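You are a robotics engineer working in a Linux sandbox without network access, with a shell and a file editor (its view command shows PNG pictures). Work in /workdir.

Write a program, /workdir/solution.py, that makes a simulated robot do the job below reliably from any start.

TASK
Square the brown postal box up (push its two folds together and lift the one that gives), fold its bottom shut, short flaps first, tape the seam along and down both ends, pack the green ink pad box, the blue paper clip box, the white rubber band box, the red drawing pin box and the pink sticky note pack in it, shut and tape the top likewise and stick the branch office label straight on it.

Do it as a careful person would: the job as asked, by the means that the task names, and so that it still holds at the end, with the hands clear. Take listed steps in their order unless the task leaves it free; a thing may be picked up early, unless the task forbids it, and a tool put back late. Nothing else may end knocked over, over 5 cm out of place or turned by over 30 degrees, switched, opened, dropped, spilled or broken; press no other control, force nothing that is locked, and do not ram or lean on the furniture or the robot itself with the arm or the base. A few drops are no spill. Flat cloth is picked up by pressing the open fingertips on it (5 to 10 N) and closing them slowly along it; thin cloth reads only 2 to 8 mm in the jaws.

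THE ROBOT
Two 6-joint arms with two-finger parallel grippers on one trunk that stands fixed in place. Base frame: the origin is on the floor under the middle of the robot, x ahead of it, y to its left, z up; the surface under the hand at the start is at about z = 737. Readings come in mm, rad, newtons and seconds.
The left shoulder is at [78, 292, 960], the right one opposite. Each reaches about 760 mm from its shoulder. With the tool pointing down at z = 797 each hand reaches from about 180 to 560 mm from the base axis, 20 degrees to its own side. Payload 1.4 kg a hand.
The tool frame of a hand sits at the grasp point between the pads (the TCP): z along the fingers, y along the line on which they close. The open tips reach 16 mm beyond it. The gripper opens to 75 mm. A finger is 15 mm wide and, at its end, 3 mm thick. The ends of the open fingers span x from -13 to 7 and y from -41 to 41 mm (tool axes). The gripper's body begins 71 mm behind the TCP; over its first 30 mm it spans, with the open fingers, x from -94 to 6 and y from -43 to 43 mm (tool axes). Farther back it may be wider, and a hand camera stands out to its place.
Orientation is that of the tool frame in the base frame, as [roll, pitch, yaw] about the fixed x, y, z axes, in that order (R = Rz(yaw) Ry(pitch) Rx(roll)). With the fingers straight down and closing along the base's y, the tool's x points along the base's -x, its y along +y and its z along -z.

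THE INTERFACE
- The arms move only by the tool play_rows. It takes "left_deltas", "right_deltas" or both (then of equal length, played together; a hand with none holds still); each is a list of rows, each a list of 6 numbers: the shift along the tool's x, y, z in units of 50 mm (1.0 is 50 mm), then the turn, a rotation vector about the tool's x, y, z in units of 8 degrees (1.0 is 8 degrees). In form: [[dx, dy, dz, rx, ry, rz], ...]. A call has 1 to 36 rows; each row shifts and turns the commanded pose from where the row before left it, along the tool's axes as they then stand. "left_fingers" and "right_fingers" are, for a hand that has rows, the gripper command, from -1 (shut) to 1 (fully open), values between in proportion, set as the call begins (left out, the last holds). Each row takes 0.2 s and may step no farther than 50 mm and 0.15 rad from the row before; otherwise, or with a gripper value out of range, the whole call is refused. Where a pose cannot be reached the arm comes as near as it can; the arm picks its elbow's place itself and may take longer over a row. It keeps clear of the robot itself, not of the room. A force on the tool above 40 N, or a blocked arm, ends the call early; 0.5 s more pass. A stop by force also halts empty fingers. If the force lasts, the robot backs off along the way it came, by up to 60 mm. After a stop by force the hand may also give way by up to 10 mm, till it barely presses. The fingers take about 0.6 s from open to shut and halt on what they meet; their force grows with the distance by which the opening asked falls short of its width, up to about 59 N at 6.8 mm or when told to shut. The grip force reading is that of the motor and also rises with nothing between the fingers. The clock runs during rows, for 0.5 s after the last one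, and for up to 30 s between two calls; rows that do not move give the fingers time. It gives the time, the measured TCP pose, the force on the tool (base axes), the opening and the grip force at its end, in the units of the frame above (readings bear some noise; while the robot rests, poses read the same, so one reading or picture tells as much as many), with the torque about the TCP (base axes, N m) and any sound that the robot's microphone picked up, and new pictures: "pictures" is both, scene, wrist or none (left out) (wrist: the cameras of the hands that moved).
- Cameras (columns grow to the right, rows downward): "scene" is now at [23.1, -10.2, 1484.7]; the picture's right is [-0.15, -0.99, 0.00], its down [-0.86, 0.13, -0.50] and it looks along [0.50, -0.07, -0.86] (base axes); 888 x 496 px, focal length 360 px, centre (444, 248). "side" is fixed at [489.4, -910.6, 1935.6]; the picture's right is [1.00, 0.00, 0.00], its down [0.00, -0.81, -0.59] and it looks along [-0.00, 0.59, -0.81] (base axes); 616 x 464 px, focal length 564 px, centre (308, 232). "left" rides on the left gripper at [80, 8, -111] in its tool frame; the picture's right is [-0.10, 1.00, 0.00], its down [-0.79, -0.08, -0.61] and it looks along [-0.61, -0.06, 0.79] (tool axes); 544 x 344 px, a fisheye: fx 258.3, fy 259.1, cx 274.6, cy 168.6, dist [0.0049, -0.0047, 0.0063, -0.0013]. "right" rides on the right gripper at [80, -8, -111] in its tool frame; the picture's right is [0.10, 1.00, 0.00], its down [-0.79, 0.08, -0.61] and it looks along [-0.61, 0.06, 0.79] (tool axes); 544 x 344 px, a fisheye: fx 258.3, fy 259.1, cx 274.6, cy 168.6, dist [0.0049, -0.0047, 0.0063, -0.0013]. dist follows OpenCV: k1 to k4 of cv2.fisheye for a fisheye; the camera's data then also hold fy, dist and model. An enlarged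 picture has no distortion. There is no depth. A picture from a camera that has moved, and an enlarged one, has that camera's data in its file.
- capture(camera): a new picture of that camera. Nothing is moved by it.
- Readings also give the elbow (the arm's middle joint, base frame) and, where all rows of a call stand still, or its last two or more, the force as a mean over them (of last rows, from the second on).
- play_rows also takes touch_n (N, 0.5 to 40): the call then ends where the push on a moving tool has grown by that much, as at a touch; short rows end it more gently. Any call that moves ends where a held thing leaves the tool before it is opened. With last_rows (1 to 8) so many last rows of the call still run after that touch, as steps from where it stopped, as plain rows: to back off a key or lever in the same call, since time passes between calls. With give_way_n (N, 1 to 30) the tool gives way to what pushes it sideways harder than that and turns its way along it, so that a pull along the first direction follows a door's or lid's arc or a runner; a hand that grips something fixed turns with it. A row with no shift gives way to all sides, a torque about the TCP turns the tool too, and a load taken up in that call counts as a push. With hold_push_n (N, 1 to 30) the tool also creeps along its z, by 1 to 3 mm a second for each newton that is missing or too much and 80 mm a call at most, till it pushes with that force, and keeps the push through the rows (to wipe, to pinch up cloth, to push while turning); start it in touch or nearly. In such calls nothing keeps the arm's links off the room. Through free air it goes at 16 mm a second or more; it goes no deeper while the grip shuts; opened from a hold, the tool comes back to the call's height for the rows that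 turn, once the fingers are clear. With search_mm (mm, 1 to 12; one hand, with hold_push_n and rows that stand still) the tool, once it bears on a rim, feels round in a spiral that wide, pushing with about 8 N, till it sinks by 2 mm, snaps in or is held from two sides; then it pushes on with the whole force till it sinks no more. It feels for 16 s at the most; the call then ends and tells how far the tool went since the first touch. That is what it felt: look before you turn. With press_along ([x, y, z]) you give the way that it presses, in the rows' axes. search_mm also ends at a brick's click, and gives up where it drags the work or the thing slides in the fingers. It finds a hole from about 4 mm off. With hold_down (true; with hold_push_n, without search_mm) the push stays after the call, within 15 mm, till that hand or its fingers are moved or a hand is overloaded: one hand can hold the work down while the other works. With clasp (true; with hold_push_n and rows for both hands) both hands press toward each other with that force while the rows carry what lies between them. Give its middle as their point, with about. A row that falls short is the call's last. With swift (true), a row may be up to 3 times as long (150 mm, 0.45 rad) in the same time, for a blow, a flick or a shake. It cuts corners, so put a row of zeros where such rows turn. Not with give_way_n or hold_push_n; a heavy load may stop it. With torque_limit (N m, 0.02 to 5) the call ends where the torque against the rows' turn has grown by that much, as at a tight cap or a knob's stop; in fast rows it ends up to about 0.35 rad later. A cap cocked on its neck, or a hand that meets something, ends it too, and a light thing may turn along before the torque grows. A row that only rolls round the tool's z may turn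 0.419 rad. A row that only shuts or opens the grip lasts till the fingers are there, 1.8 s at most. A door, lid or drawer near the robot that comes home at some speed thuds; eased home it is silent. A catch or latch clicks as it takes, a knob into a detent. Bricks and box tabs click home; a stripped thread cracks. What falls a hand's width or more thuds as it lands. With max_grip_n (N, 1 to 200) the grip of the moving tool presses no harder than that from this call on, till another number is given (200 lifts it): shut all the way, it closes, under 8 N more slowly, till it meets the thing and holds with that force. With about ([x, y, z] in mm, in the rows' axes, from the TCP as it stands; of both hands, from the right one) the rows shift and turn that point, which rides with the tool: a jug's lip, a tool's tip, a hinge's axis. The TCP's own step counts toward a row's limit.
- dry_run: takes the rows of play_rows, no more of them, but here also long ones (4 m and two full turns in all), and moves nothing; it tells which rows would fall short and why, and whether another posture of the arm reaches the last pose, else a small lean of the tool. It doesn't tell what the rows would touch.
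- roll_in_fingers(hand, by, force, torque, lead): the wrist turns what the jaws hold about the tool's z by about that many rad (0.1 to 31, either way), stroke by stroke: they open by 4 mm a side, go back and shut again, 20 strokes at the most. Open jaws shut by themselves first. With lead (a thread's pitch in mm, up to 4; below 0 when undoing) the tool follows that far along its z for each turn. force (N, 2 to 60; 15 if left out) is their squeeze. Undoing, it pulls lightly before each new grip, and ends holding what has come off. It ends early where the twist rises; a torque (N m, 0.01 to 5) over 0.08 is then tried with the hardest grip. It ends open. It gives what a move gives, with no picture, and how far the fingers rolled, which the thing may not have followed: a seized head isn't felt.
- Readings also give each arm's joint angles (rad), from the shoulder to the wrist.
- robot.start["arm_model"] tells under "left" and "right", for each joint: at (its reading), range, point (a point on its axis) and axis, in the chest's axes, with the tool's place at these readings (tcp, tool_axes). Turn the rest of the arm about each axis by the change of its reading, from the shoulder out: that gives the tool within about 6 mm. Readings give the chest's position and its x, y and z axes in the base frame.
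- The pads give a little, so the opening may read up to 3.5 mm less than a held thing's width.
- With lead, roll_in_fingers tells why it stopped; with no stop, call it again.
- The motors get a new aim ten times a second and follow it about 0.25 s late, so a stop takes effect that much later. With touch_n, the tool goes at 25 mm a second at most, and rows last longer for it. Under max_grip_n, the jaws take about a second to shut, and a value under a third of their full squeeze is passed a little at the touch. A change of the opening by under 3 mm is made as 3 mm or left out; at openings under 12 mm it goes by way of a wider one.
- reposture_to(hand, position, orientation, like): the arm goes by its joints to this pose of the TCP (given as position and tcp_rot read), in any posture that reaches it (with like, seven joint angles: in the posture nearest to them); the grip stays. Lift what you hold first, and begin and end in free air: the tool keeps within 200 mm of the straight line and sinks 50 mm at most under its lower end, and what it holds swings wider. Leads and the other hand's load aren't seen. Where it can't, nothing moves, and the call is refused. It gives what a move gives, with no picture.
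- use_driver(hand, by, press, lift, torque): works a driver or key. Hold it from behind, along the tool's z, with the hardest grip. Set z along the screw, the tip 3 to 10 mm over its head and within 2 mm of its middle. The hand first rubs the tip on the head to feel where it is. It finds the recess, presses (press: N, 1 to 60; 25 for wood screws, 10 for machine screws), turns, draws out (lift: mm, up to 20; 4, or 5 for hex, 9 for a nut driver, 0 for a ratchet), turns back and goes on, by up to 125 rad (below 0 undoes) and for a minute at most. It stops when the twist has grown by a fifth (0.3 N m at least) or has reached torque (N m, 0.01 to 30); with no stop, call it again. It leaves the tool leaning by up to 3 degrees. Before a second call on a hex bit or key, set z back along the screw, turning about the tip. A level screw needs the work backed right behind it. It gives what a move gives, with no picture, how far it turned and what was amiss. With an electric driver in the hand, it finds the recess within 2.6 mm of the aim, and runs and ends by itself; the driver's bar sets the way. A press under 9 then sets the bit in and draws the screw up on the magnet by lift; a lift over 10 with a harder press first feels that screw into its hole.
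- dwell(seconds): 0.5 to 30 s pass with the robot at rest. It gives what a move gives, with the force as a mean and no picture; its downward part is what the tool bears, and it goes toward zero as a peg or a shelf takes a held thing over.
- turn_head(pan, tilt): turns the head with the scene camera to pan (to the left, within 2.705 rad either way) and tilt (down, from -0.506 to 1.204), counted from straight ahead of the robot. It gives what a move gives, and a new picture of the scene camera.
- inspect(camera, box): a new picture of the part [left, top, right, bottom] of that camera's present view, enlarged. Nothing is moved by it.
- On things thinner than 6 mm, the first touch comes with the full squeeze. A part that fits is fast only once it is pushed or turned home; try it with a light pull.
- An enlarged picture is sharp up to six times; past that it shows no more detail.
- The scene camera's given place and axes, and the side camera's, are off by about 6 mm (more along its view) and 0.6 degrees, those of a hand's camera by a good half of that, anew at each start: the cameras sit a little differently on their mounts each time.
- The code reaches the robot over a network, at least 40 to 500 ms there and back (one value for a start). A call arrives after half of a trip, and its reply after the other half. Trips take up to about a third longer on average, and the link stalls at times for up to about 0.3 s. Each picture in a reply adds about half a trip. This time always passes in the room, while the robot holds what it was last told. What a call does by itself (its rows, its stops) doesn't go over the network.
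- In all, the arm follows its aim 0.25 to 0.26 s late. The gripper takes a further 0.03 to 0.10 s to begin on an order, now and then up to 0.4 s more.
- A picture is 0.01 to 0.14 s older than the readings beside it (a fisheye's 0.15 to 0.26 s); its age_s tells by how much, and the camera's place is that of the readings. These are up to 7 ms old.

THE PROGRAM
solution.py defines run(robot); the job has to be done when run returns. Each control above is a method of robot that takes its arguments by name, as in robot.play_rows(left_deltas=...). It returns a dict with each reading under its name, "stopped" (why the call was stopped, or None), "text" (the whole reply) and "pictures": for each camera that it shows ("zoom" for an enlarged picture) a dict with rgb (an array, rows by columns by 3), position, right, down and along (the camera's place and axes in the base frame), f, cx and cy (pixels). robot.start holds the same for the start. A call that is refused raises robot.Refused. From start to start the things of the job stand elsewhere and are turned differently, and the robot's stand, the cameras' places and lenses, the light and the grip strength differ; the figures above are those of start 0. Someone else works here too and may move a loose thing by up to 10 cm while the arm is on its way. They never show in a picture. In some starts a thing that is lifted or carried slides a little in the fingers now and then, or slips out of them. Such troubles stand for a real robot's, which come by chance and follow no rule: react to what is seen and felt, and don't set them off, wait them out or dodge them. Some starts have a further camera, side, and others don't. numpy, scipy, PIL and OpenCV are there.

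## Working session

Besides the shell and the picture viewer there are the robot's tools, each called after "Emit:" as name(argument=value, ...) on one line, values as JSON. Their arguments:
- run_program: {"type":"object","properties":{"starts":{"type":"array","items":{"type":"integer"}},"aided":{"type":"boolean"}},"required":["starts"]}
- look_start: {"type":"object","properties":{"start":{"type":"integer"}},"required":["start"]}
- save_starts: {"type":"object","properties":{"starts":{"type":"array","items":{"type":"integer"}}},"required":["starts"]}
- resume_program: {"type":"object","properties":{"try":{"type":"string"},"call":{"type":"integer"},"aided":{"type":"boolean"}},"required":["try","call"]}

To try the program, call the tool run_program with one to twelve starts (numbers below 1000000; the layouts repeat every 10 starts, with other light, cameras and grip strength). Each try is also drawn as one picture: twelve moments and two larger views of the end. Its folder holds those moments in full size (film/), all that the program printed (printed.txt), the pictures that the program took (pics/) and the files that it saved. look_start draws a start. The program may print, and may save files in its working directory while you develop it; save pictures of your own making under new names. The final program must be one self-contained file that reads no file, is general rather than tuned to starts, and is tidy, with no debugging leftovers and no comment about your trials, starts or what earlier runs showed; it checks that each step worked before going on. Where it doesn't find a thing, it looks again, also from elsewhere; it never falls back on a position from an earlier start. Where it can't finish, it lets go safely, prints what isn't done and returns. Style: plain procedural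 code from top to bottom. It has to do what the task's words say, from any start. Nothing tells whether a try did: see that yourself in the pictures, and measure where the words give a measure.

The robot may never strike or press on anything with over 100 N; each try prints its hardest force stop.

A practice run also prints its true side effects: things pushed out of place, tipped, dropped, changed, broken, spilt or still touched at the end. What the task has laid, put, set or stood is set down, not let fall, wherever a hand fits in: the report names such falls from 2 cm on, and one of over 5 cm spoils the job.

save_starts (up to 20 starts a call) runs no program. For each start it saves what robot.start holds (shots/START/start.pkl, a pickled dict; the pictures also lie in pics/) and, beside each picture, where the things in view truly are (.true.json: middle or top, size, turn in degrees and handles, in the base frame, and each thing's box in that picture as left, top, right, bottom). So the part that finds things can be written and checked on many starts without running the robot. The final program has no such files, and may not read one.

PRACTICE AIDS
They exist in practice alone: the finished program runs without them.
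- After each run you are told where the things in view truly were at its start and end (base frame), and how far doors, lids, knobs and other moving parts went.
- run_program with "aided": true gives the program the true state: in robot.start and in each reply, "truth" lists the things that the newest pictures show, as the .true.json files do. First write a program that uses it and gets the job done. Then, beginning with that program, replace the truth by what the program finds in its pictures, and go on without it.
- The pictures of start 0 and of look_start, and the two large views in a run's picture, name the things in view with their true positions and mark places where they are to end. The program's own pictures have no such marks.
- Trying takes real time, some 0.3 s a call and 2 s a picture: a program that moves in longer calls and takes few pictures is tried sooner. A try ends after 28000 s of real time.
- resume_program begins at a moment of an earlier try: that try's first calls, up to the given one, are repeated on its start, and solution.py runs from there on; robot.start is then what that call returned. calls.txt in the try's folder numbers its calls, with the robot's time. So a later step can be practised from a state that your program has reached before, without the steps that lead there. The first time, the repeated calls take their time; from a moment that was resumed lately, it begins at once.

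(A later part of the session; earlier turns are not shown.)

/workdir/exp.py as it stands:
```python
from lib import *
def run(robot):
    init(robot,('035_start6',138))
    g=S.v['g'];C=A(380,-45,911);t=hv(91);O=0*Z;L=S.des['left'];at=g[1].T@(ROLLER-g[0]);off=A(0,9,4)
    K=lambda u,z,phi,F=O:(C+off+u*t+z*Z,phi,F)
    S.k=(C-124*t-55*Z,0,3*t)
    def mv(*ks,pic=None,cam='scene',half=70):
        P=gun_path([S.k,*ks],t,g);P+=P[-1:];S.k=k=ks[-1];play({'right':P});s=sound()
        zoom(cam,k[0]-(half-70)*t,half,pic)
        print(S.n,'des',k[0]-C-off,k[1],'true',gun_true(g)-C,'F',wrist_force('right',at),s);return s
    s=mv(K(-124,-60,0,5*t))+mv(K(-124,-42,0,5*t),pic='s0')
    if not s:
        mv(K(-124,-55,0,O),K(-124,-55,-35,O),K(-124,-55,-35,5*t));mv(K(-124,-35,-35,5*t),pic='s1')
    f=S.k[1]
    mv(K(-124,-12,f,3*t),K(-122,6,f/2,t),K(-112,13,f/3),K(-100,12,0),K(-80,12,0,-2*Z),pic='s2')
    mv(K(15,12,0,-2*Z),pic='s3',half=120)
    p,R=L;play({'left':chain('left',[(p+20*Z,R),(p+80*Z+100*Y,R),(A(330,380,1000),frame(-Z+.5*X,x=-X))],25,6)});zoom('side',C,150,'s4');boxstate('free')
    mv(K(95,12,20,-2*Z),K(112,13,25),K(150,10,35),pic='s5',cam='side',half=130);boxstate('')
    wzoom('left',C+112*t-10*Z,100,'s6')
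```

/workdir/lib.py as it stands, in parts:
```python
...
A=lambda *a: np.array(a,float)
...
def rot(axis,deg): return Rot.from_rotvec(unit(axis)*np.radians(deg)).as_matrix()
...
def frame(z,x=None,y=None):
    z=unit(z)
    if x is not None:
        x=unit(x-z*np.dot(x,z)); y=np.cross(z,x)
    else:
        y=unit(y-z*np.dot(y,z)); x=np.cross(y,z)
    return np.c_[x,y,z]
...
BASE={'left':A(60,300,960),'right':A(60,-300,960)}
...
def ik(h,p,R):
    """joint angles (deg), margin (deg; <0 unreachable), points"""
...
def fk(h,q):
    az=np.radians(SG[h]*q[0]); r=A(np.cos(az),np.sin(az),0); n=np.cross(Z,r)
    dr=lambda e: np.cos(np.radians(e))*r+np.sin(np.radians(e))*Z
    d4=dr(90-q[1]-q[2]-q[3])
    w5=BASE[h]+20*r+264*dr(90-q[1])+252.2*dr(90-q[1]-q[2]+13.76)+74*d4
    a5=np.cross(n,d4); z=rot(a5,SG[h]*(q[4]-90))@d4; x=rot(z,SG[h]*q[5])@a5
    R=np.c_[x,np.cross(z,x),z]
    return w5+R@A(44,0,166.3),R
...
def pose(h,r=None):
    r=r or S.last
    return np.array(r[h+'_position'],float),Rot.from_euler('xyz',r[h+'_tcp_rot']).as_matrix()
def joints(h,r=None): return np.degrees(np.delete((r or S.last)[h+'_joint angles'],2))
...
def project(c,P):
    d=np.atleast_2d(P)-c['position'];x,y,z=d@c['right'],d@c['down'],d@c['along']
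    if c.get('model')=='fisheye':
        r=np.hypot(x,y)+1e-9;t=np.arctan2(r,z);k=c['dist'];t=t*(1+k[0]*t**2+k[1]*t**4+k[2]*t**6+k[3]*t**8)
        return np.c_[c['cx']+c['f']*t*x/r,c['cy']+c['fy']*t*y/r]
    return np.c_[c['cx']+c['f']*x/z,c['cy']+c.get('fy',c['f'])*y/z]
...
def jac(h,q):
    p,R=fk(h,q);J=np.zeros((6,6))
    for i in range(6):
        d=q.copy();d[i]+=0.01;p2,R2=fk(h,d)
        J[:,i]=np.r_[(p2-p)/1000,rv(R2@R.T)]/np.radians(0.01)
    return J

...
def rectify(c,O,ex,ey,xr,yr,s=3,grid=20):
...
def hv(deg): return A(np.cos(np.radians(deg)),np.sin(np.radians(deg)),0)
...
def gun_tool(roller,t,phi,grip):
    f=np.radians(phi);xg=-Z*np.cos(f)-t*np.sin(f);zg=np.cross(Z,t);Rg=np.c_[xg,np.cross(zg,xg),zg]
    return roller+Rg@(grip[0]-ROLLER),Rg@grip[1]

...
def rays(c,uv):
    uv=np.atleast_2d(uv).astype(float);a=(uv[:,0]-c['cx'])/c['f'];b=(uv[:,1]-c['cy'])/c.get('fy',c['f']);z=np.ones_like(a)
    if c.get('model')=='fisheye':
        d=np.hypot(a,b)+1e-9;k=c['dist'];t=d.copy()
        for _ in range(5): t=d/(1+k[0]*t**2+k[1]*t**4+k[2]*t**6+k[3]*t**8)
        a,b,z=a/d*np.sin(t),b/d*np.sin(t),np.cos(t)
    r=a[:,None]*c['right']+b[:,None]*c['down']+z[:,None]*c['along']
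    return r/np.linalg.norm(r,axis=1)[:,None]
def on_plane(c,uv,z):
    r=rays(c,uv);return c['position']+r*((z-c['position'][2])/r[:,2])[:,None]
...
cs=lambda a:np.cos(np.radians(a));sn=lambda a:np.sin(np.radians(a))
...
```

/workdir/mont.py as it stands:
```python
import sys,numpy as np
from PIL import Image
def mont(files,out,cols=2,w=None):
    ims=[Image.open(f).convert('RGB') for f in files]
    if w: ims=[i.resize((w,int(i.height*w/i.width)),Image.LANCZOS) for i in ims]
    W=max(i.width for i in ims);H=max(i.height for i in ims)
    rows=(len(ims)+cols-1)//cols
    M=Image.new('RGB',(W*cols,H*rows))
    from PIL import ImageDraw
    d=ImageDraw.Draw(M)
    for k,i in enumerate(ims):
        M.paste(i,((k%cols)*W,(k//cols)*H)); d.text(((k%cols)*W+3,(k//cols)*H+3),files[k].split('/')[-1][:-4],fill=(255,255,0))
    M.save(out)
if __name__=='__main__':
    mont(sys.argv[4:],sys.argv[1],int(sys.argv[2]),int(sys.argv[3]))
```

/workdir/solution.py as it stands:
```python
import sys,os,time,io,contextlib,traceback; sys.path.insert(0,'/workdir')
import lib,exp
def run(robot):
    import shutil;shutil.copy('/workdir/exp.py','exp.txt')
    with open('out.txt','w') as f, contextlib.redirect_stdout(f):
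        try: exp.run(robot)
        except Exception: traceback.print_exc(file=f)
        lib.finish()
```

View /workdir/v/a.png

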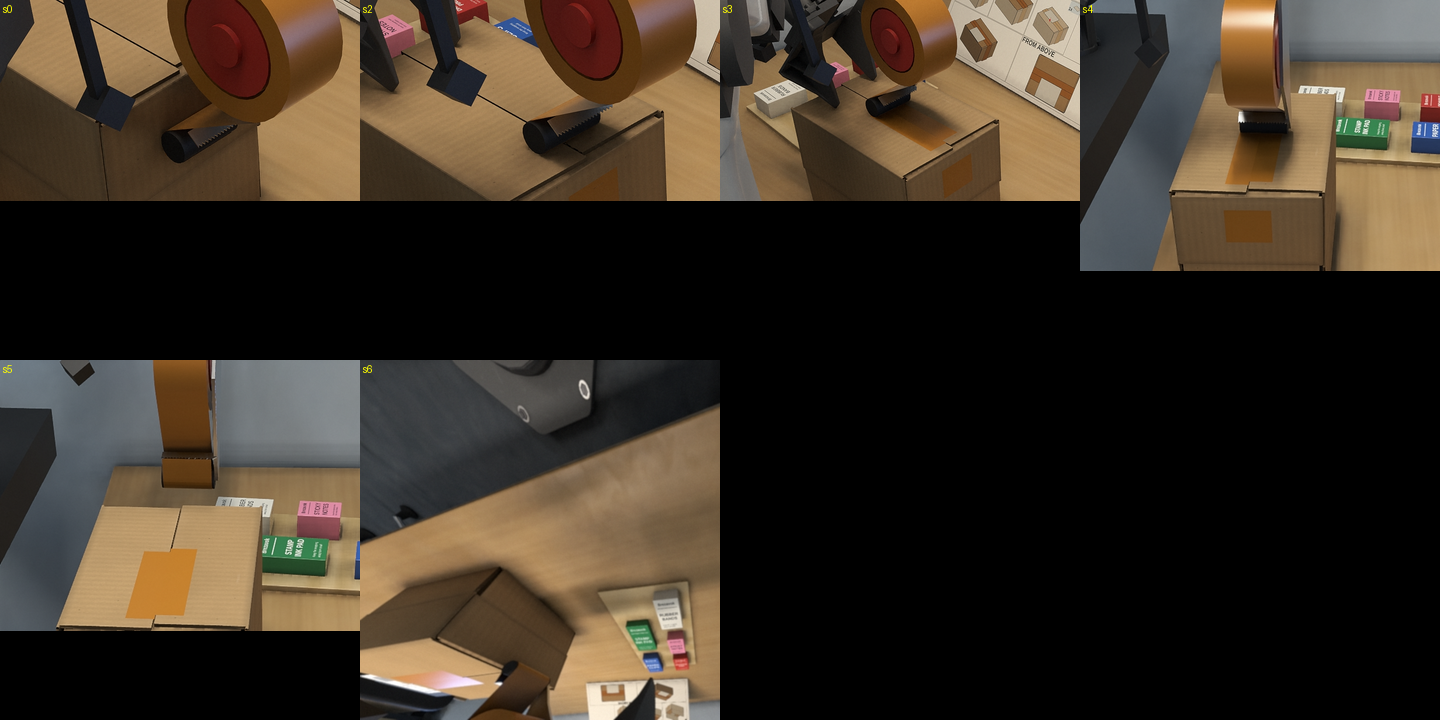

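```bash
cd /workdir
cat > an5.py <<'E'
from lib import *
def path(C,t,top):
    return [(C-124*t+(top-65)*Z,8),(C-124*t+top*Z,10),(C-112*t+(top+12)*Z,15),(C+(top+12)*Z,20),(C+112*t+(top+12)*Z,30),(C+124*t+top*Z,45),(C+124*t+(top-65)*Z,52)]
for name,sx,bs in (('plain',-1,range(0,71,10)),('regrip',1,range(-10,31,10))):
 for top in (742+169,742+93):
  print(name,'top',top)
  for psi in ((150,165,180,195,210) if sx<0 else (130,140,150,160)):
    o=''
    for x in (400,460,500):
      for y in (-80,0,80):
        best=(-999,)
        for beta in bs:
            g=(A(-52,-17.7,0),frame(A(sn(beta),0,-cs(beta)),x=sx*X));t=hv(psi)
            ms=[ik('right',*gun_tool(r,t,f,g))[1] for r,f in path(A(x,y,0),t,top)]
            if min(ms)>best[0]: best=(min(ms),beta,int(np.argmin(ms)))
        o+=' %d,%d:%3d/%d/%d'%(x,y,*best)
    print(psi,o)
E
python3 an5.py
```

```text
plain top 911
150  400,-80:-33/20/4 400,0:-36/20/4 400,80:-41/20/0 460,-80:-29/20/4 460,0:-34/20/0 460,80:-38/30/4 500,-80:-27/20/4 500,0:-33/30/4 500,80:-36/30/4
165  400,-80:-23/20/4 400,0:-28/20/4 400,80:-32/20/0 460,-80:-17/30/4 460,0:-24/30/4 460,80:-28/30/4 500,-80:-14/40/4 500,0:-21/30/4 500,80:-25/30/4
180  400,-80: -1/30/5 400,0:-14/30/4 400,80:-20/30/4 460,-80: -5/10/4 460,0:-11/20/4 460,80:-18/20/4 500,-80:-15/10/1 500,0:-19/10/0 500,80:-25/20/1
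195  400,-80:-18/30/1 400,0: -3/10/1 400,80:-15/20/1 460,-80:-45/30/1 460,0:-35/10/1 460,80:-31/10/1 500,-80:-63/30/1 500,0:-54/0/0 500,80:-50/10/1
210  400,-80:-42/50/1 400,0:-48/30/1 400,80:-54/10/1 460,-80:-67/70/1 460,0:-75/40/1 460,80:-84/20/1 500,-80:-83/70/1 500,0:-93/50/1 500,80:-102/30/1
plain top 835
150  400,-80:-33/20/4 400,0:-36/20/4 400,80:-41/20/0 460,-80:-29/20/4 460,0:-34/20/0 460,80:-38/30/4 500,-80:-27/20/4 500,0:-33/30/4 500,80:-36/30/4
165  400,-80:-23/30/4 400,0:-28/20/4 400,80:-32/20/0 460,-80:-17/30/4 460,0:-24/30/4 460,80:-28/30/4 500,-80:-14/40/4 500,0:-21/30/4 500,80:-25/30/4
180  400,-80:-11/40/6 400,0:-14/30/4 400,80:-20/30/4 460,-80: -7/50/1 460,0: -7/40/4 460,80:-15/40/4 500,-80: -9/10/6 500,0: -9/20/4 500,80:-16/20/4
195  400,-80: -5/30/1 400,0: -7/20/6 400,80: -7/20/4 460,-80:-30/40/1 460,0:-24/10/1 460,80:-21/10/1 500,-80:-49/40/1 500,0:-47/10/1 500,80:-41/10/1
210  400,-80:-22/70/1 400,0:-33/40/1 400,80:-42/20/1 460,-80:-47/70/1 460,0:-59/60/1 460,80:-71/40/1 500,-80:-65/70/1 500,0:-76/70/1 500,80:-89/40/1
regrip top 911
130  400,-80: 33/10/6 400,0: 33/10/6 400,80: 40/0/6 460,-80: 42/10/6 460,0: 40/10/6 460,80: 44/0/0 500,-80: 42/10/6 500,0: 45/10/6 500,80: 41/0/5
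140  400,-80: 33/10/6 400,0: 40/10/6 400,80: 40/10/6 460,-80: 42/20/6 460,0: 42/10/6 460,80: 47/10/6 500,-80: 36/10/6 500,0: 42/10/6 500,80: 36/0/6
150  400,-80: 32/30/6 400,0: 40/20/6 400,80: 44/10/6 460,-80: 28/20/6 460,0: 37/10/6 460,80: 38/10/1 500,-80: 23/10/6 500,0: 33/10/1 500,80: 29/0/6
160  400,-80: 26/30/6 400,0: 31/20/6 400,80: 38/10/6 460,-80: 16/20/6 460,0: 24/10/6 460,80: 24/10/1 500,-80: 11/10/6 500,0: 19/0/6 500,80: 20/0/1
regrip top 835
130  400,-80: 27/20/6 400,0: 33/10/6 400,80: 32/10/6 460,-80: 35/20/6 460,0: 36/10/6 460,80: 39/10/6 500,-80: 40/20/6 500,0: 37/20/6 500,80: 36/10/6
140  400,-80: 32/20/6 400,0: 33/20/6 400,80: 39/10/6 460,-80: 36/20/6 460,0: 40/20/6 460,80: 39/20/6 500,-80: 40/30/1 500,0: 44/20/6 500,80: 39/20/1
150  400,-80: 31/30/6 400,0: 38/20/6 400,80: 40/20/6 460,-80: 30/30/6 460,0: 37/30/1 460,80: 42/20/1 500,-80: 25/30/1 500,0: 34/20/6 500,80: 28/10/6
160  400,-80: 16/30/6 400,0: 34/30/6 400,80: 37/20/6 460,-80: 14/30/6 460,0: 25/20/6 460,80: 27/20/1 500,-80: 10/30/1 500,0: 20/20/1 500,80: 20/10/6
```

```bash
cd /workdir; ls shots/1 shots/1/pics; cat > an6.py <<'E'
from lib import *
import glob,cv2
ims=[]
for L in range(10):
    best=None
    for s in (L,L+10):
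        st=pickle.load(open(f'shots/{s}/start.pkl','rb'));T={}
        for f in glob.glob(f'shots/{s}/pics/*.true.json'):
            d=json.load(open(f));d=d if isinstance(d,list) else d.get('things',d)
            for t in d: T[t['name']]=t
        for cam in('side','scene'):
            if cam in st['pictures']:
                c=st['pictures'][cam];sc=-c['along'][2]+(cam=='side')
                if best is None or sc>best[0]: best=(sc,c,T,s)
    _,c,T,s=best;tz=T['goods board']['centre'][2]-4
    im=rectify(c,A(0,0,tz),-Y,X,(-650,750),(50,950),.27,0).copy()
    for x in range(100,950,100):
        for y in range(-600,750,100): cv2.circle(im,(int((y+650)*.27),int((950-x)*.27)),1+(x==400 and y==0)*2,(0,255,255),-1)
    cv2.putText(im,str(s),(5,15),0,.5,(255,255,0));ims.append(im)
    print(s,{k:(T[k]['centre'],T[k]['yaw']) for k in T if 'gun' in k or 'feeder' in k or 'card' in k},list(st['pictures']))
ims+=[ims[0]*0]*2
Image.fromarray(np.vstack([np.hstack(ims[i:i+4]) for i in(0,4,8)])).save('v/a.png')
E
python3 an6.py
```

```text
shots/1:
pics
start.pkl

shots/1/pics:
000_left.json
000_left.png
000_left.true.json
000_right.json
000_right.png
000_right.true.json
000_scene.json
000_scene.png
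000_scene.true.json
000_side.json
000_side.png
000_side.true.json
0 {} ['scene', 'right', 'left', 'side']
1 {} ['scene', 'right', 'left', 'side']
12 {} ['scene', 'right', 'left', 'side']Traceback (most recent call last):
  File "/workdir/an6.py", line 15, in <module>
    _,c,T,s=best;tz=T['goods board']['centre'][2]-4
                    ~^^^^^^^^^^^^^^^
KeyError: 'goods board'
```

View /workdir/v/a.png

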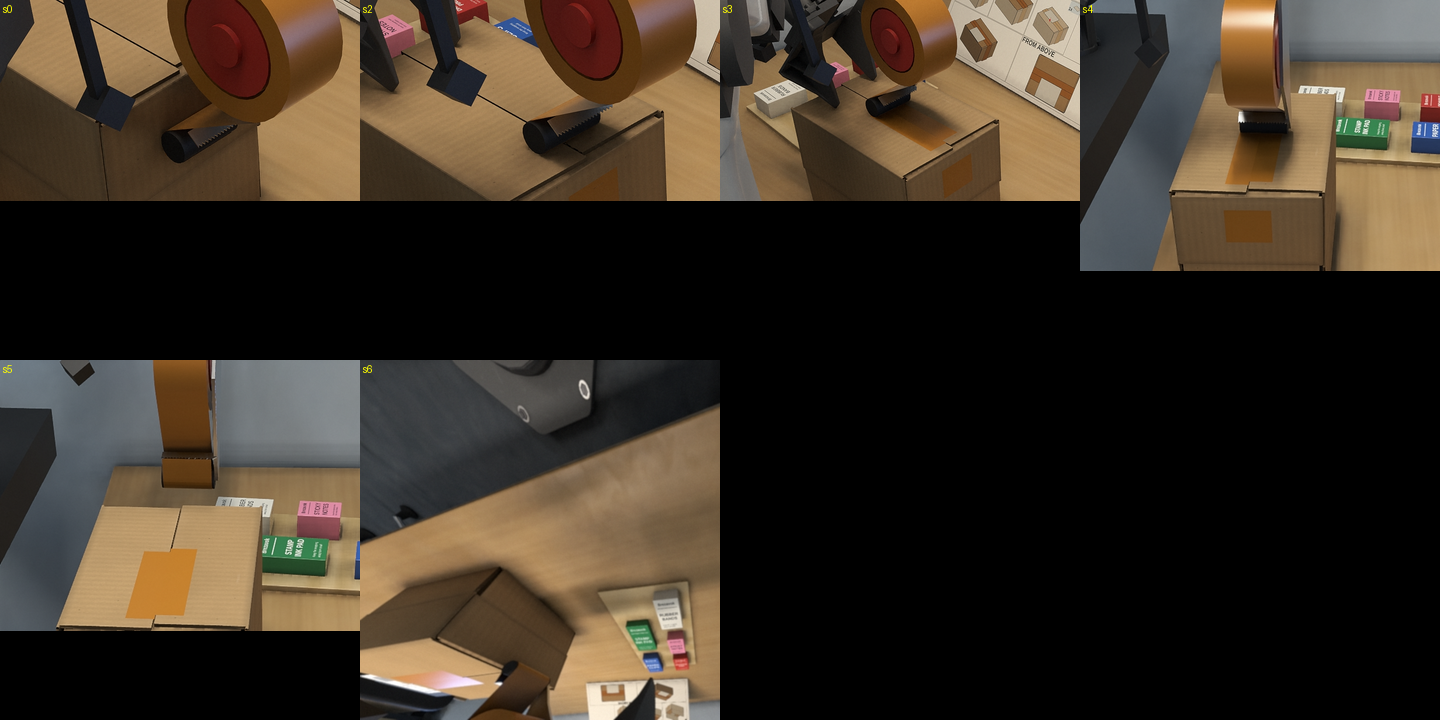

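```bash
cd /workdir; sed -i "s/tz=T\['goods board'\]\['centre'\]\[2\]-4/tz=min(t['foot_top_z'][0] for t in T.values() if 'foot_top_z' in t)/; /print(s,{k/d" an6.py; python3 an6.py && echo ok
```

```text
ok
```

View /workdir/v/a.png

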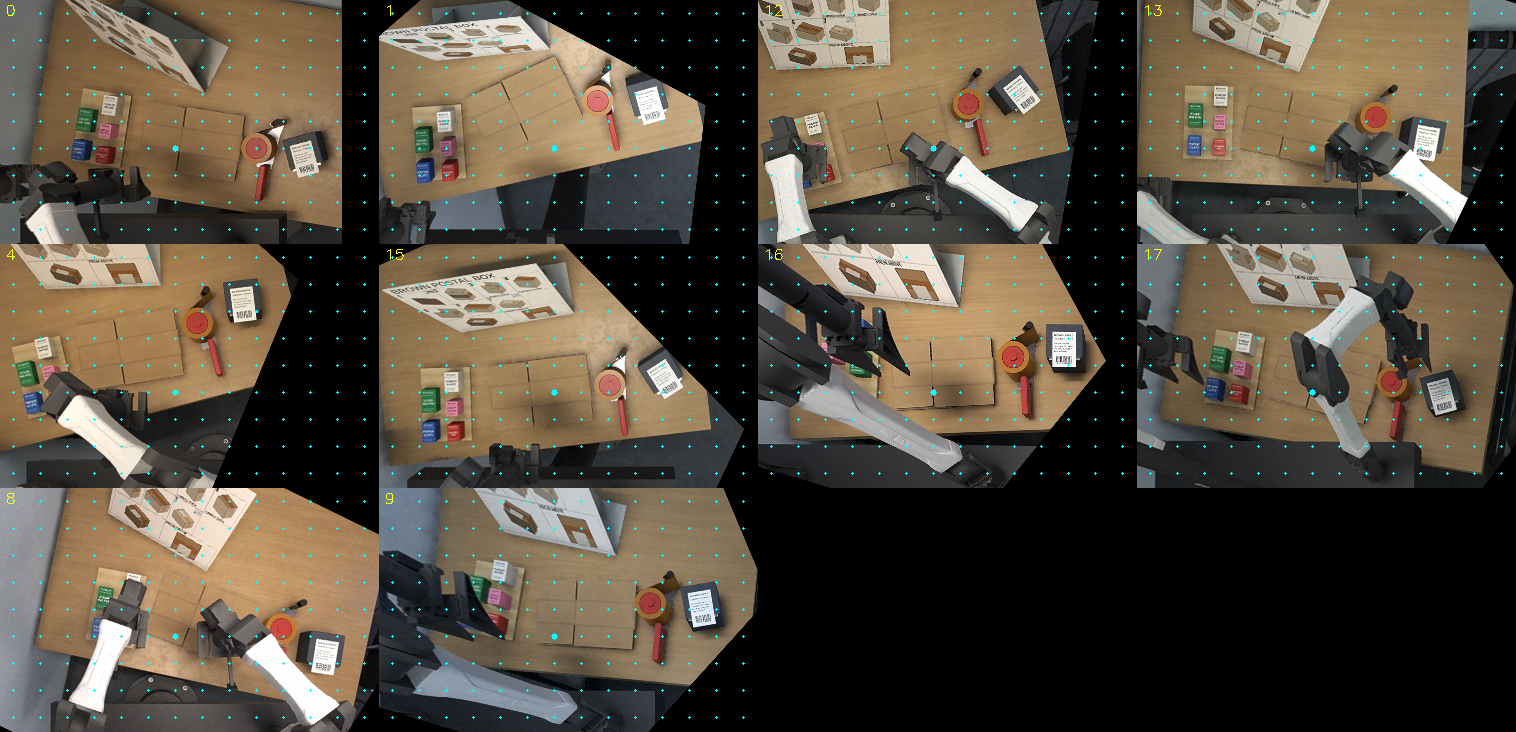

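```bash
cd /workdir
ls runs/004_start6 runs/004_start6/pics | head -40; head -c 700 shots/6/pics/000_left.true.json; echo; cat runs/036_start6/pics/$(ls runs/036_start6/pics | tail -2 | head -1) | head -c 600; head -30 an3.py
```

```text
runs/004_start6:
D.pkl
calls.txt
film
film.png
pics
printed.txt
solution.py
w0left.pkl
w0right.pkl
w10left.pkl
w10right.pkl
w11left.pkl
w11right.pkl
w12left.pkl
w12right.pkl
w13left.pkl
w13right.pkl
w14left.pkl
w14right.pkl
w15left.pkl
w15right.pkl
w1left.pkl
w1right.pkl
w2left.pkl
w2right.pkl
w3left.pkl
w3right.pkl
w4left.pkl
w4right.pkl
w5left.pkl
w5right.pkl
w6left.pkl
w6right.pkl
w7left.pkl
w7right.pkl
w8left.pkl
w8right.pkl
w9left.pkl
w9right.pkl
{"time_s": 0.0, "things": [{"name": "brown postal box", "centre": [453.0, 29.0, 744.0], "size": [220.0, 91.0, 4.0], "yaw": -87.0, "tilt": 0, "foot_top_z": [742.0, 745.0], "box": [127, 111, 222, 159]}, {"name": "green ink pad box", "centre": [482.0, 236.0, 761.0], "size": [52.0, 84.0, 22.0], "yaw": 87.0, "tilt": 0, "foot_top_z": [750.0, 772.0], "box": [251, 125, 289, 176]}, {"name": "brown postal box inside", "top": [413.0, 27.0, 820.0], "size": [208.0, 138.0], "yaw": -87.0}, {"name": "blue paper clip box", "centre": [592.0, 231.0, 763.0], "size": [46.0, 72.0, 26.0], "yaw": 87.0, "tilt": 0, "foot_top_z": [750.0, 776.0], "box": [263, 182, 291, 219]}, {"name": "white rubber band box", "centre":
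{"position": [207.9, 388.4, 1062.0], "right": [0.0824, 0.9955, 0.0467], "down": [0.4409, -0.0785, 0.8941], "along": [0.8937, -0.0531, -0.4454], "f": 231.7, "cx": 496.7, "cy": 496.7, "age_s": 0.196}from lib import *
import sys
np.set_printoptions(precision=2)
L=pickle.load(open(f'runs/{sys.argv[1]}/state.pkl','rb'))
for n in map(int,sys.argv[2:]):
    cmd,des,qd,sg,bias,T,v,r=L[n]
    for h in BASE:
        q=joints(h,r);e=np.radians(q-ik(h,*cmd[h])[0]);J=jac(h,q)
        print(n,h,'tau',J.T@np.r_[r[h+'_force'],r[h+'_moment']],'kp*e',e*A(80,80,80,10,10,10),'W',np.linalg.solve(J.T,e*A(80,80,80,10,10,10)))
```

```bash
cd /workdir; cat runs/004_start6/solution.py | head -30; ls runs/004_start6/pics | head -5; cat > an7.py <<'E'
from lib import *
from scipy.optimize import least_squares
import itertools
D=pickle.load(open('runs/004_start6/D.pkl','rb'));print(type(D),len(D),str(D[0])[:300])
SN=np.array(list(itertools.product((-.5,.5),repeat=3)))
for s in range(20):
    st=pickle.load(open(f'shots/{s}/start.pkl','rb'))
    for h in BASE:
        c=st['pictures'][h];T=json.load(open(f'shots/{s}/pics/000_{h}.true.json'))['things']
        T=[t for t in T if 'box' in t and 'size' in t and len(t['size'])==3 and 'yaw' in t and t.get('tilt')==0 and 'now' not in t and min(t['box'])>1 and t['box'][2]<542 and t['box'][3]<342]
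        if len(T)<4: continue
        p,R=pose(h,st)
        def res(x):
            Q=Rot.from_rotvec(np.radians(x[3:])).as_matrix();c2=dict(c,position=p+x[:3]+Q@(c['position']-p),**{k:Q@c[k] for k in('right','down','along')});o=[]
            for t in T:
                uv=project(c2,t['centre']+(SN*t['size'])@rot(Z,t['yaw']).T);o+=list(np.r_[uv.min(0),uv.max(0)]-t['box'])
            return np.array(o)
        r=least_squares(res,np.zeros(6));sd=np.sqrt(np.diag(np.linalg.inv(r.jac.T@r.jac)))*.4
        print(s,h,len(T),'dp',r.x[:3],'rot',r.x[3:],'rms %.1f'%r.fun.std(),'sd',sd[[0,2,3]],'q',joints(h,st).round())
E
python3 an7.py
```

```text
import sys,os,time; sys.path.insert(0,'/workdir')
from lib import *
def run(robot):
    init(robot);S.cams=robot.start['pictures']
    rng=np.random.default_rng(0);D=[]
    def rec(tag):
        D.append((tag,dict(S.cmd),{k:v for k,v in S.last.items() if k not in('pictures',)}))
    for i in range(16):
        T={}
        for h in BASE:
            while 1:
                p=A(rng.uniform(300,480),-SG[h]*rng.uniform(130,350),rng.uniform(880,1000));R=Rot.from_rotvec(rng.normal(size=3)*.3).as_matrix()@DOWN
                if ik(h,p,R)[1]>6:break
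            T[h]=(p,R)
        go(**T);rec('a');go(**T);rec('b');go(**T,pictures='wrist');rec('c')
        for h in BASE: pickle.dump(S.last['pictures'][h],open(f'w{i}{h}.pkl','wb'))
    pickle.dump(D,open('D.pkl','wb'))
000_left.json
000_left.png
000_right.json
000_right.png
000_scene.json
<class 'list'> 48 ('a', {'left': (array([414.7, 189.4, 884.9]), array([[-1. , -0.1,  0.2],
       [-0.1,  1. ,  0. ],
       [-0.2,  0. , -1. ]])), 'right': (array([ 409.2, -290.5,  945.2]), array([[-1. ,  0. ,  0.2],
       [-0. ,  0.9, -0.4],
       [-0.2, -0.4, -0.9]]))}, {'stopped': None, 'text': "time_s: 2.4\nle
0 left 6 dp [-0.9  5.4 -9.5] rot [ 0.9 -0.6  0.4] rms 0.7 sd [1.1 1.7 0.3] q [24.  3. 94. 82. 90. 23.]
0 right 5 dp [-111.7   42.5   78.7] rot [-6.9 -8.1 -8.1] rms 6.7 sd [2.  3.3 0.5] q [46. 20. 87. 73. 90. 45.]
1 left 7 dp [-29.   -5.4  21.7] rot [-0.6 -4.  -6. ] rms 16.4 sd [0.9 1.  0.1] q [-7. 16. 91. 73. 91. -8.]
1 right 7 dp [18.2 11.4  1.9] rot [-4.2  1.2  0.7] rms 2.0 sd [0.8 0.9 0.1] q [51. 29. 73. 78. 89. 50.]
2 left 5 dp [-13.   44.9  11.2] rot [-12.2   0.8   0.8] rms 3.9 sd [1.3 0.9 0.2] q [-10.  13.  94.  73.  91. -11.]
2 right 7 dp [-5.9 48.2 -6.8] rot [-3.1 -0.9 -2.9] rms 3.4 sd [0.8 0.8 0.1] q [50. 29. 72. 79. 89. 50.]
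3 right 6 dp [  5.9 -35.6  -1.6] rot [2.4 0.  0.7] rms 4.7 sd [0.8 0.7 0.1] q [52. 33. 66. 82. 90. 51.]
4 left 8 dp [-13.2 -19.7  58.4] rot [2.  4.9 0.5] rms 4.6 sd [1.2 2.1 0.1] q [-59.   0. 102.  78.  91. -58.]
4 right 7 dp [-36.7  67.6   8. ] rot [-8.5 -5.5 -8.7] rms 6.2 sd [0.8 1.  0.1] q [54. 36. 64. 79. 90. 53.]
5 left 7 dp [-12.   22.9 -24.3] rot [-11.7  -2.    1.2] rms 2.3 sd [0.9 0.7 0.1] q [-20.   4.  98.  78.  90. -20.]
5 right 7 dp [-13.1  28.8   0.6] rot [-2.2 -1.8 -3. ] rms 2.3 sd [0.7 0.6 0.1] q [50. 28. 77. 75. 89. 49.]
6 left 7 dp [ 2.1 39.3 -3.5] rot [-11.2   0.8  -4.2] rms 2.2 sd [0.9 1.3 0.2] q [ 5. 10. 89. 81. 91.  5.]
6 right 7 dp [ 16.2 -37.3  13.5] rot [0.6 3.3 2.9] rms 3.0 sd [1.1 1.  0.1] q [42. 14. 79. 85. 91. 42.]
7 left 5 dp [ 2.7 -2.3 -4.7] rot [ 2.   1.6 -2. ] rms 0.7 sd [1.3 1.8 0.4] q [11.  6. 97. 76. 91. 11.]
7 right 5 dp [ 0.4 16.2 -7.1] rot [-0.8 -2.9  1.4] rms 0.7 sd [2.4 2.9 0.4] q [34. 20. 89. 71. 90. 33.]
8 left 6 dp [ 0.2 -1.6 -6.2] rot [ 0.8 -0.6 -5.5] rms 1.1 sd [0.8 1.  0.3] q [19. 17. 92. 71. 90. 18.]
8 right 5 dp [-17.5   4.   58.5] rot [-6.7  0.8 -1.4] rms 4.8 sd [2.  3.4 0.4] q [35. 22. 85. 73. 89. 34.]
9 left 7 dp [  7.5 -10.9  23. ] rot [-1.5  3.2  0.6] rms 4.7 sd [1.  1.5 0.1] q [27.  8. 96. 76. 89. 26.]
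9 right 6 dp [ -15.2 -105.3   -8.4] rot [ 5.4 -7.2  6.3] rms 8.1 sd [1.1 1.1 0.2] q [40.  9. 90. 81. 89. 40.]
10 left 7 dp [ 3.  22.5 13. ] rot [-5.9  2.7 -0.6] rms 3.1 sd [0.8 0.9 0.2] q [14. 11. 98. 71. 90. 14.]
10 right 5 dp [-44.8  11.   73.8] rot [-2.   1.7 -3.4] rms 5.0 sd [2.1 3.7 0.5] q [45. 19. 88. 73. 90. 45.]
11 left 8 dp [ 1.  -9.8 34.1] rot [-0.7  4.1 -3.2] rms 3.7 sd [1.2 1.8 0.1] q [-56.   1.  98.  81.  90. -56.]
11 right 8 dp [-14.   16.3  11.5] rot [-5.6 -3.2 -1.2] rms 6.8 sd [0.7 0.8 0.1] q [51. 29. 73. 78. 90. 50.]
12 left 8 dp [-9.  -3.8 17. ] rot [0.8 3.7 0.6] rms 5.9 sd [0.8 0.9 0.1] q [-22.   1. 111.  68.  91. -21.]
12 right 7 dp [  0.6  43.4 -14.8] rot [-2.6 -0.6 -2.3] rms 3.1 sd [0.7 0.8 0.1] q [54. 35. 66. 79. 89. 53.]
13 right 7 dp [-14.6  15.1  -7.1] rot [-2.6 -4.9 -1.2] rms 7.2 sd [0.7 0.7 0.1] q [48. 25. 72. 83. 90. 47.]
14 left 8 dp [-19.1 -19.6  94.3] rot [2.3 7.4 1.6] rms 5.7 sd [1.2 2.  0.1] q [-60.   3. 107.  69.  90. -59.]
14 right 7 dp [-42.3  63.   14.3] rot [-8.9 -4.7 -9.6] rms 5.6 sd [0.9 1.1 0.2] q [52. 31. 71. 78. 90. 51.]
15 left 7 dp [8.2 7.8 8.9] rot [-8.2 -0.6 -0.5] rms 6.5 sd [0.8 1.2 0.2] q [-57.   1. 111.  67.  91. -57.]
15 right 7 dp [-5.3 35.3 -8.9] rot [-2.8 -2.2 -3.4] rms 2.7 sd [0.6 0.6 0.1] q [50. 28. 76. 76. 89. 49.]
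16 left 8 dp [-8.   9.6 28.9] rot [-2.7  2.9 -4.1] rms 7.6 sd [0.8 1.  0.1] q [ 13.   9. 100.  71.  91.  13.]
16 right 7 dp [ 17.5 -37.6   3. ] rot [0.5 4.3 3.2] rms 3.4 sd [0.7 0.7 0.1] q [35. 21. 84. 75. 90. 34.]
17 left 6 dp [-5.8 -5.8 -3.3] rot [ 3.  -0.1 -1.6] rms 1.7 sd [0.8 1.1 0.3] q [ 12.   8. 104.  68.  90.  12.]
18 left 5 dp [-2.9 -3.7  0.9] rot [ 1.8 -0.8 -5.9] rms 0.6 sd [1.3 2.1 0.4] q [26.  7. 93. 80. 89. 26.]
18 right 5 dp [-60.3  22.1  69.1] rot [-10.3  -4.8  -3. ] rms 5.5 sd [2.5 3.6 0.4] q [34. 21. 85. 74. 89. 34.]
19 left 5 dp [ 2.7  0.  -3.5] rot [-2.8 -0.3  0.5] rms 0.6 sd [0.8 1.6 0.3] q [30. 15. 95. 69. 91. 30.]
19 right 7 dp [ 16.7 -54.6   6.2] rot [2.8 0.4 3.5] rms 5.2 sd [0.8 0.7 0.1] q [29. 11. 94. 75. 89. 28.]
```

```bash
cd /workdir; cat > cal.py <<'E'
from lib import *
import cv2,sys,itertools
def feats(c,tz):
    s=1.0;im=rectify(c,A(0,0,tz),X,Y,(150,900),(-650,600),s,0)
    g=cv2.cvtColor(im,cv2.COLOR_RGB2GRAY);m=cv2.erode((g>0).astype(np.uint8),np.ones((9,9)))
    k=cv2.SIFT_create(contrastThreshold=.012).detect(g,m)
    k=list({(round(a.pt[0],1),round(a.pt[1],1)):a for a in k}.values())
    for a in k: a.angle=0
    k,d=cv2.SIFT_create().compute(g,k)
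    P=np.array([(150+a.pt[0]/s,600-a.pt[1]/s,tz) for a in k]);return P,project(c,P),d
def tracks(C,tz):
    F=[feats(c,tz) for c in C];par={}
    def find(a):
        while par.setdefault(a,a)!=a: a=par[a]
        return a
    for i,j in itertools.combinations(range(len(C)),2):
        a,b=F[i],F[j];d=(a[2]**2).sum(1)[:,None]+(b[2]**2).sum(1)-2*a[2]@b[2].T
        d[np.linalg.norm(a[0][:,None]-b[0],axis=2)>110]=1e9
        k=d.argmin(1);s=np.partition(d,1,axis=1);ok=(s[:,0]<.6*s[:,1])&(d.argmin(0)[k]==np.arange(len(k)))&(s[:,0]<200**2)
        ia=np.nonzero(ok)[0];ib=k[ok]
        if len(ia)<10: continue
        _,m=cv2.findFundamentalMat(a[0][ia,:2],b[0][ib,:2],cv2.FM_RANSAC,1.5,.999)
        if m is None or m.sum()<12: continue
        for x,y in zip(ia[m[:,0]>0],ib[m[:,0]>0]): par[find((i,x))]=find((j,y))
    G={}
    for a in list(par): G.setdefault(find(a),[]).append(a)
    G=[g for g in G.values() if len(g)>=3 and len({i for i,_ in g})==len(g)]
    return np.array([(n,i,*F[i][1][k]) for n,g in enumerate(G) for i,k in g])
if __name__=='__main__':
  for s,tz in((6,742),(16,742),(3,740)):
    C=[pickle.load(open(f'runs/004_start{s}/w{i}{h}.pkl','rb')) for h in BASE for i in range(16)]
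    O=tracks(C,tz+20);print(s,int(O[:,0].max()),np.bincount(O[:,1].astype(int)));np.save(f'v/obs{s}.npy',O)
E
time python3 cal.py; python3 mont.py v/a.png 4 350 $(ls runs/004_start3/pics/*.png | sed -n 5,12p)
```

```text
6 596 [105  90 118 110  72  48  78  61 101 107 117 133  71  80 100 131 125  56 100 121  82 107 130  54 135 123 131  35 108  64 129 120]
16 835 [149 162 190 161 119  77  98  93 161 151 168 196 125 109 143 179 153  67 116 171 113 137 160  60 158 184 177  66 133  98 165 144]
3 872 [161 150 208 188 126  82 124 103 159 182 188 190 176  76 148 189 160 164 188 164 150 106 110  69 193 182 139 115  90 133 138 119]
real	0m38.627s
user	1m7.546s
sys	0m1.808s
```

View /workdir/v/a.png

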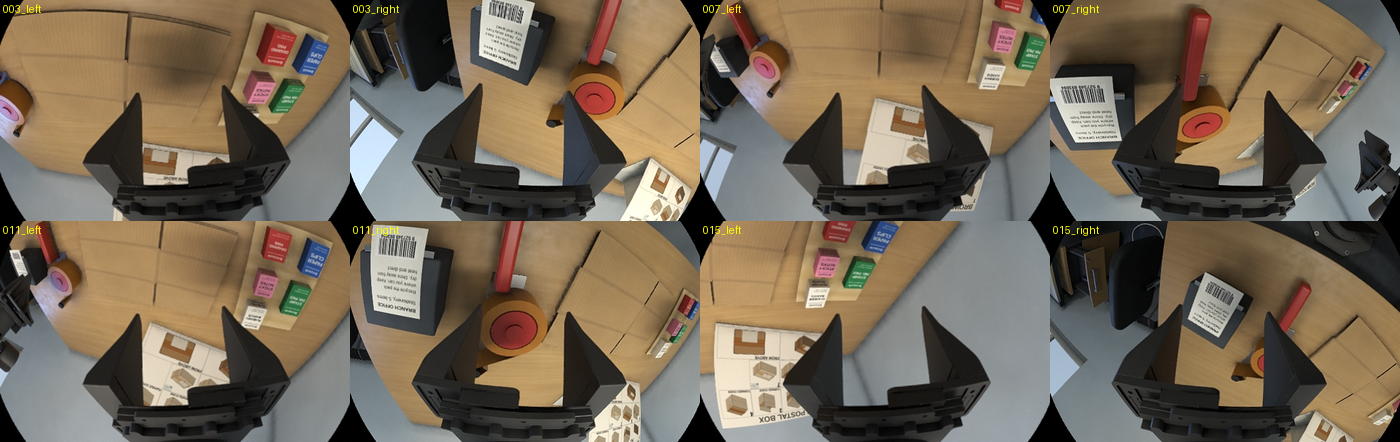

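```bash
cd /workdir; cat > ba.py <<'E'
from lib import *
def moved(c,p,x):
    Q=Rot.from_rotvec(np.radians(x[3:])).as_matrix();return dict(c,position=p+x[:3]+Q@(c['position']-p),**{k:Q@c[k] for k in('right','down','along')})
def bundle(C,TP,O,B,sig,it=12):
    """pose error of picture i = B[i]@theta (mm, deg about its TCP)"""
    pt,im=O[:,0].astype(int),O[:,1].astype(int);n=pt.max()+1;th=np.zeros(len(sig));r0=np.zeros((len(O),3));P=np.zeros((n,3))
    for i,c in enumerate(C):
        r0[im==i]=rays(c,O[im==i,2:]);np.add.at(P,pt[im==i],on_plane(c,O[im==i,2:],760))
    P/=np.bincount(pt)[:,None];c0=np.array([c['position'] for c in C])
    for k in range(it):
        x=B@th;Q=Rot.from_rotvec(np.radians(x[:,3:]));cp=TP+x[:,:3]+Q.apply(c0-TP);r=Q[im].apply(r0)
        d=P[pt]-cp[im];L=np.linalg.norm(d,axis=1);M=(np.eye(3)-r[:,:,None]*r[:,None])*(258/L)[:,None,None]
        e=np.einsum('nij,nj->ni',M,d);en=np.linalg.norm(e,axis=1);sc=max(.6,20*.5**k);w=1/(1+(en/sc)**2)/.3**2
        a=P[pt]-TP[im];Jx=np.concatenate([-M,M@np.cross(a[:,None],np.eye(3)).transpose(0,2,1)*np.pi/180],2);J=Jx@B[im]
        V=np.zeros((n,3,3))+1e-5*np.eye(3);np.add.at(V,pt,M@M*w[:,None,None]);W=np.zeros((n,3,len(th)));np.add.at(W,pt,M@J*w[:,None,None]);gp=np.zeros((n,3));np.add.at(gp,pt,np.einsum('nij,nj->ni',M,e)*w[:,None])
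        Jf=J.reshape(-1,len(th));wf=np.repeat(w,3);Vi=np.linalg.inv(V);VW=Vi@W
        H=Jf.T@(Jf*wf[:,None])+np.diag(1/sig**2)-W.reshape(-1,len(th)).T@VW.reshape(-1,len(th));g=Jf.T@(e.ravel()*wf)+th/sig**2-VW.reshape(-1,len(th)).T@gp.ravel()
        dt=-np.linalg.solve(H,g);th=th+dt;P-=np.clip(np.einsum('nij,nj->ni',Vi,gp)+VW@dt,-60,60)
    return th,np.sqrt(np.diag(np.linalg.inv(H))),P,en
def gravity(h,q):
    def U(q):
        p,R=fk(h,q);s,e,w4,w5=ik(h,p,R)[2]
        return 9.81e-3*(1.2*(s[2]+e[2])/2+.9*(e[2]+w4[2])/2+.45*(w4[2]+w5[2])/2+.4*w5[2]+.6*(w5+80*R[:,2])[2])
    return np.array([-(U(q+d*.1)-U(q))/np.radians(.1) for d in np.eye(6)])
if __name__=='__main__':
  np.set_printoptions(precision=2)
  for s in(6,16,3):
    D=pickle.load(open(f'runs/004_start{s}/D.pkl','rb'));O=np.load(f'v/obs{s}.npy');I=[(h,i) for h in BASE for i in range(16)]
    C=[pickle.load(open(f'runs/004_start{s}/w{i}{h}.pkl','rb')) for h,i in I];TP=np.array([pose(h,D[3*i+2][2])[0] for h,i in I])
    B=np.eye(192).reshape(32,6,192);th,sd,P,en=bundle(C,TP,O,B,np.tile([5,5,5,3,3,3.],32));print(s,'free med %.2f'%np.median(en));x=th.reshape(2,16,6);print(' mean',x.mean(1).ravel(),'\n sd',x.std(1).ravel())
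    for model in('om','omg'):
        Bs=[]
        for k,(h,i) in enumerate(I):
            r=D[3*i+2][2];q=joints(h,r);p,R=pose(h,r);J=jac(h,q)*A(17.45,17.45,17.45,1,1,1)[:,None];a=p-C[k]['position']
            Mo=np.block([[R,np.cross(R.T,a).T*np.pi/180],[0*R,R]]);b=np.hstack([dict(o=J,m=Mo,g=J*gravity(h,q))[m] for m in model]);Bs.append(np.hstack([b,0*b] if h=='left' else[0*b,b]))
        sig=np.tile(np.hstack([dict(o=[3]*6,m=[3,3,3,.5,.5,.5],g=[1]*6)[m] for m in model]),2)
        th,sd,P,en=bundle(C,TP,O,np.array(Bs),sig);print(' ',model,'med %.2f'%np.median(en));print(th.reshape(2,-1))
E
time python3 ba.py
```

```text
6 free med 0.25
 mean [-0.96 -8.74  0.46 -2.21  0.21 -3.07  0.96  8.74 -0.45  0.06  0.45  0.85] 
 sd [2.11 3.3  1.93 0.49 1.29 0.37 2.93 4.08 2.81 0.36 0.28 0.18]
  om med 0.52
[[-0.45 -0.16  1.21  0.04 -2.26 -3.1   4.39 -0.86 -2.1   0.18 -0.2   0.04]
 [-0.15  1.32 -0.21  1.49 -0.16 -0.57  1.04  8.26 -9.03  0.4  -0.25 -0.04]]
  omg med 0.50
[[-0.43 -1.12  1.67  0.18 -2.2  -3.45  3.73 -1.58  1.58  0.17 -0.08 -0.15  0.    0.08 -0.1   0.94  1.1   0.  ]
 [-0.23  0.16  1.85  1.29 -0.19 -0.66  0.73  7.23 -4.62  0.21 -0.31  0.   -0.    0.07 -0.3   1.34  1.38  0.  ]]
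16 free med 0.23
 mean [ -0.91 -11.84   0.7   -1.87  -0.08  -2.66   0.91  11.84  -0.69  -0.79   0.94   0.81] 
 sd [2.62 4.23 2.06 0.51 1.23 0.35 3.18 4.47 2.47 0.45 0.28 0.15]
  om med 0.56
[[-0.82  0.39  0.87  0.28 -2.32 -3.2   0.97 -2.38 -4.01 -0.22 -0.18 -0.33]
 [-0.05  1.21 -0.11  1.44 -0.22 -1.32 -2.27  5.89 -2.63  0.49  0.39  0.61]]
  omg med 0.50
[[-0.55 -0.41  1.    0.29 -2.26 -3.63  0.14 -3.19 -0.15 -0.22 -0.02 -0.63  0.    0.07 -0.01  0.82  1.16  0.  ]
 [-0.18 -0.14  0.88  0.99 -0.34 -1.12 -3.99  4.37  1.07  0.35  0.41  0.38  0.    0.1   0.03  1.06  1.37  0.  ]]
3 free med 0.23
 mean [ -1.2  -13.38  -0.51   0.81  -0.75  -0.2    1.2   13.38   0.51   0.39   0.29  -1.79] 
 sd [2.79 2.51 2.21 0.37 0.39 0.34 2.54 2.91 3.01 0.26 0.43 0.19]
  om med 0.47
[[ 0.82  0.9   0.47 -1.93  1.51  0.37 -0.52 -4.96 -1.43 -0.28 -0.06 -0.27]
 [-0.64  1.01  0.04 -0.33 -0.47  1.94 -3.58  3.18 -2.28  0.24 -0.2  -0.3 ]]
  omg med 0.44
[[ 1.08  0.86  0.28 -1.99  1.55 -0.25 -0.61 -6.35  3.06 -0.26  0.01 -0.86 -0.    0.02  0.01  0.81  1.25  0.  ]
 [-0.89  0.19  0.24 -0.76 -0.47  1.54 -4.48  3.28  1.47  0.02 -0.06  0.1   0.    0.07  0.13  0.8   1.66  0.  ]]
real	0m3.629s
user	0m6.087s
sys	0m0.255s
```

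```bash
cd /workdir; python3 - <<'E'
s=open('ba.py').read()
s=s.replace("M=(np.eye(3)-r[:,:,None]*r[:,None])*(258/L)[:,None,None]","u=d/L[:,None];M=(np.eye(3)-u[:,:,None]*u[:,None])*(258/L)[:,None,None]")
s=s.replace("e=np.einsum('nij,nj->ni',M,d);","e=258*(u-r);").replace("w=1/(1+(en/sc)**2)/.3**2","w=(L>60)/(1+(en/sc)**2)**(1+(k>7))/.3**2").replace("max(.6,20*.5**k)","max(1.,20*.6**k)").replace("it=12","it=16")
open('ba.py','w').write(s)
E
python3 ba.py
```

```text
6 free med 0.24
 mean [-0.55 -0.04  0.12 -1.22  0.23 -2.73  0.55  0.04 -0.12 -0.    0.31  0.85] 
 sd [1.47 1.91 1.83 0.49 1.25 0.38 1.8  1.46 1.45 0.38 0.28 0.17]
  om med 0.49
[[-0.37 -0.22  1.28 -0.03 -2.25 -3.13  4.45 -0.87 -1.78  0.19 -0.19  0.  ]
 [-0.16  1.42 -0.18  1.41 -0.12 -0.37  0.85  8.18 -9.31  0.38 -0.21 -0.2 ]]
  omg med 0.46
[[-0.35 -0.91  1.73  0.14 -2.18 -3.5   3.9  -1.65  1.06  0.18 -0.05 -0.21  0.    0.06 -0.13  0.94  0.83  0.  ]
 [-0.27  0.33  1.95  1.19 -0.18 -0.61  0.82  7.16 -4.75  0.19 -0.31 -0.03 -0.    0.06 -0.32  1.38  1.35  0.  ]]
16 free med 0.22
 mean [-0.55  0.15  0.85 -1.64 -0.02 -2.58  0.55 -0.15 -0.85 -0.83  0.94  0.75] 
 sd [1.54 1.25 1.42 0.5  1.2  0.35 1.07 1.67 1.28 0.44 0.29 0.17]
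  om med 0.49
[[-0.83  0.34  0.96  0.2  -2.3  -3.26  1.   -2.28 -3.67 -0.18 -0.16 -0.39]
 [-0.11  1.25 -0.08  1.36 -0.16 -1.05 -1.71  5.77 -2.8   0.45  0.42  0.34]]
  omg med 0.46
[[-0.54 -0.24  0.98  0.23 -2.24 -3.67  0.31 -3.11  0.06 -0.19 -0.01 -0.67  0.    0.05 -0.01  0.83  1.11  0.  ]
 [-0.21  0.02  0.8   0.83 -0.34 -0.99 -3.72  4.12  0.69  0.34  0.44  0.29  0.    0.09  0.06  1.02  1.38  0.  ]]
3 free med 0.22
 mean [-0.71 -0.58 -0.47  1.21 -0.74  0.03  0.71  0.57  0.47  0.4   0.22 -1.81] 
 sd [1.86 2.47 1.4  0.37 0.42 0.35 1.59 1.56 1.7  0.24 0.43 0.21]
  om med 0.43
[[ 0.77  0.89  0.53 -1.99  1.52  0.46 -0.59 -4.49 -1.32 -0.25 -0.04 -0.16]
 [-0.65  0.97  0.04 -0.32 -0.45  1.97 -3.45  3.14 -2.09  0.26 -0.21 -0.34]]
  omg med 0.41
[[ 1.05  1.05  0.11 -2.07  1.55 -0.16 -0.7  -6.17  2.75 -0.26  0.04 -0.78 -0.    0.01  0.05  0.71  1.11  0.  ]
 [-0.91  0.33  0.23 -0.77 -0.45  1.7  -4.24  2.87  1.68 -0.   -0.06 -0.07  0.    0.06  0.11  0.85  1.67  0.  ]]
```

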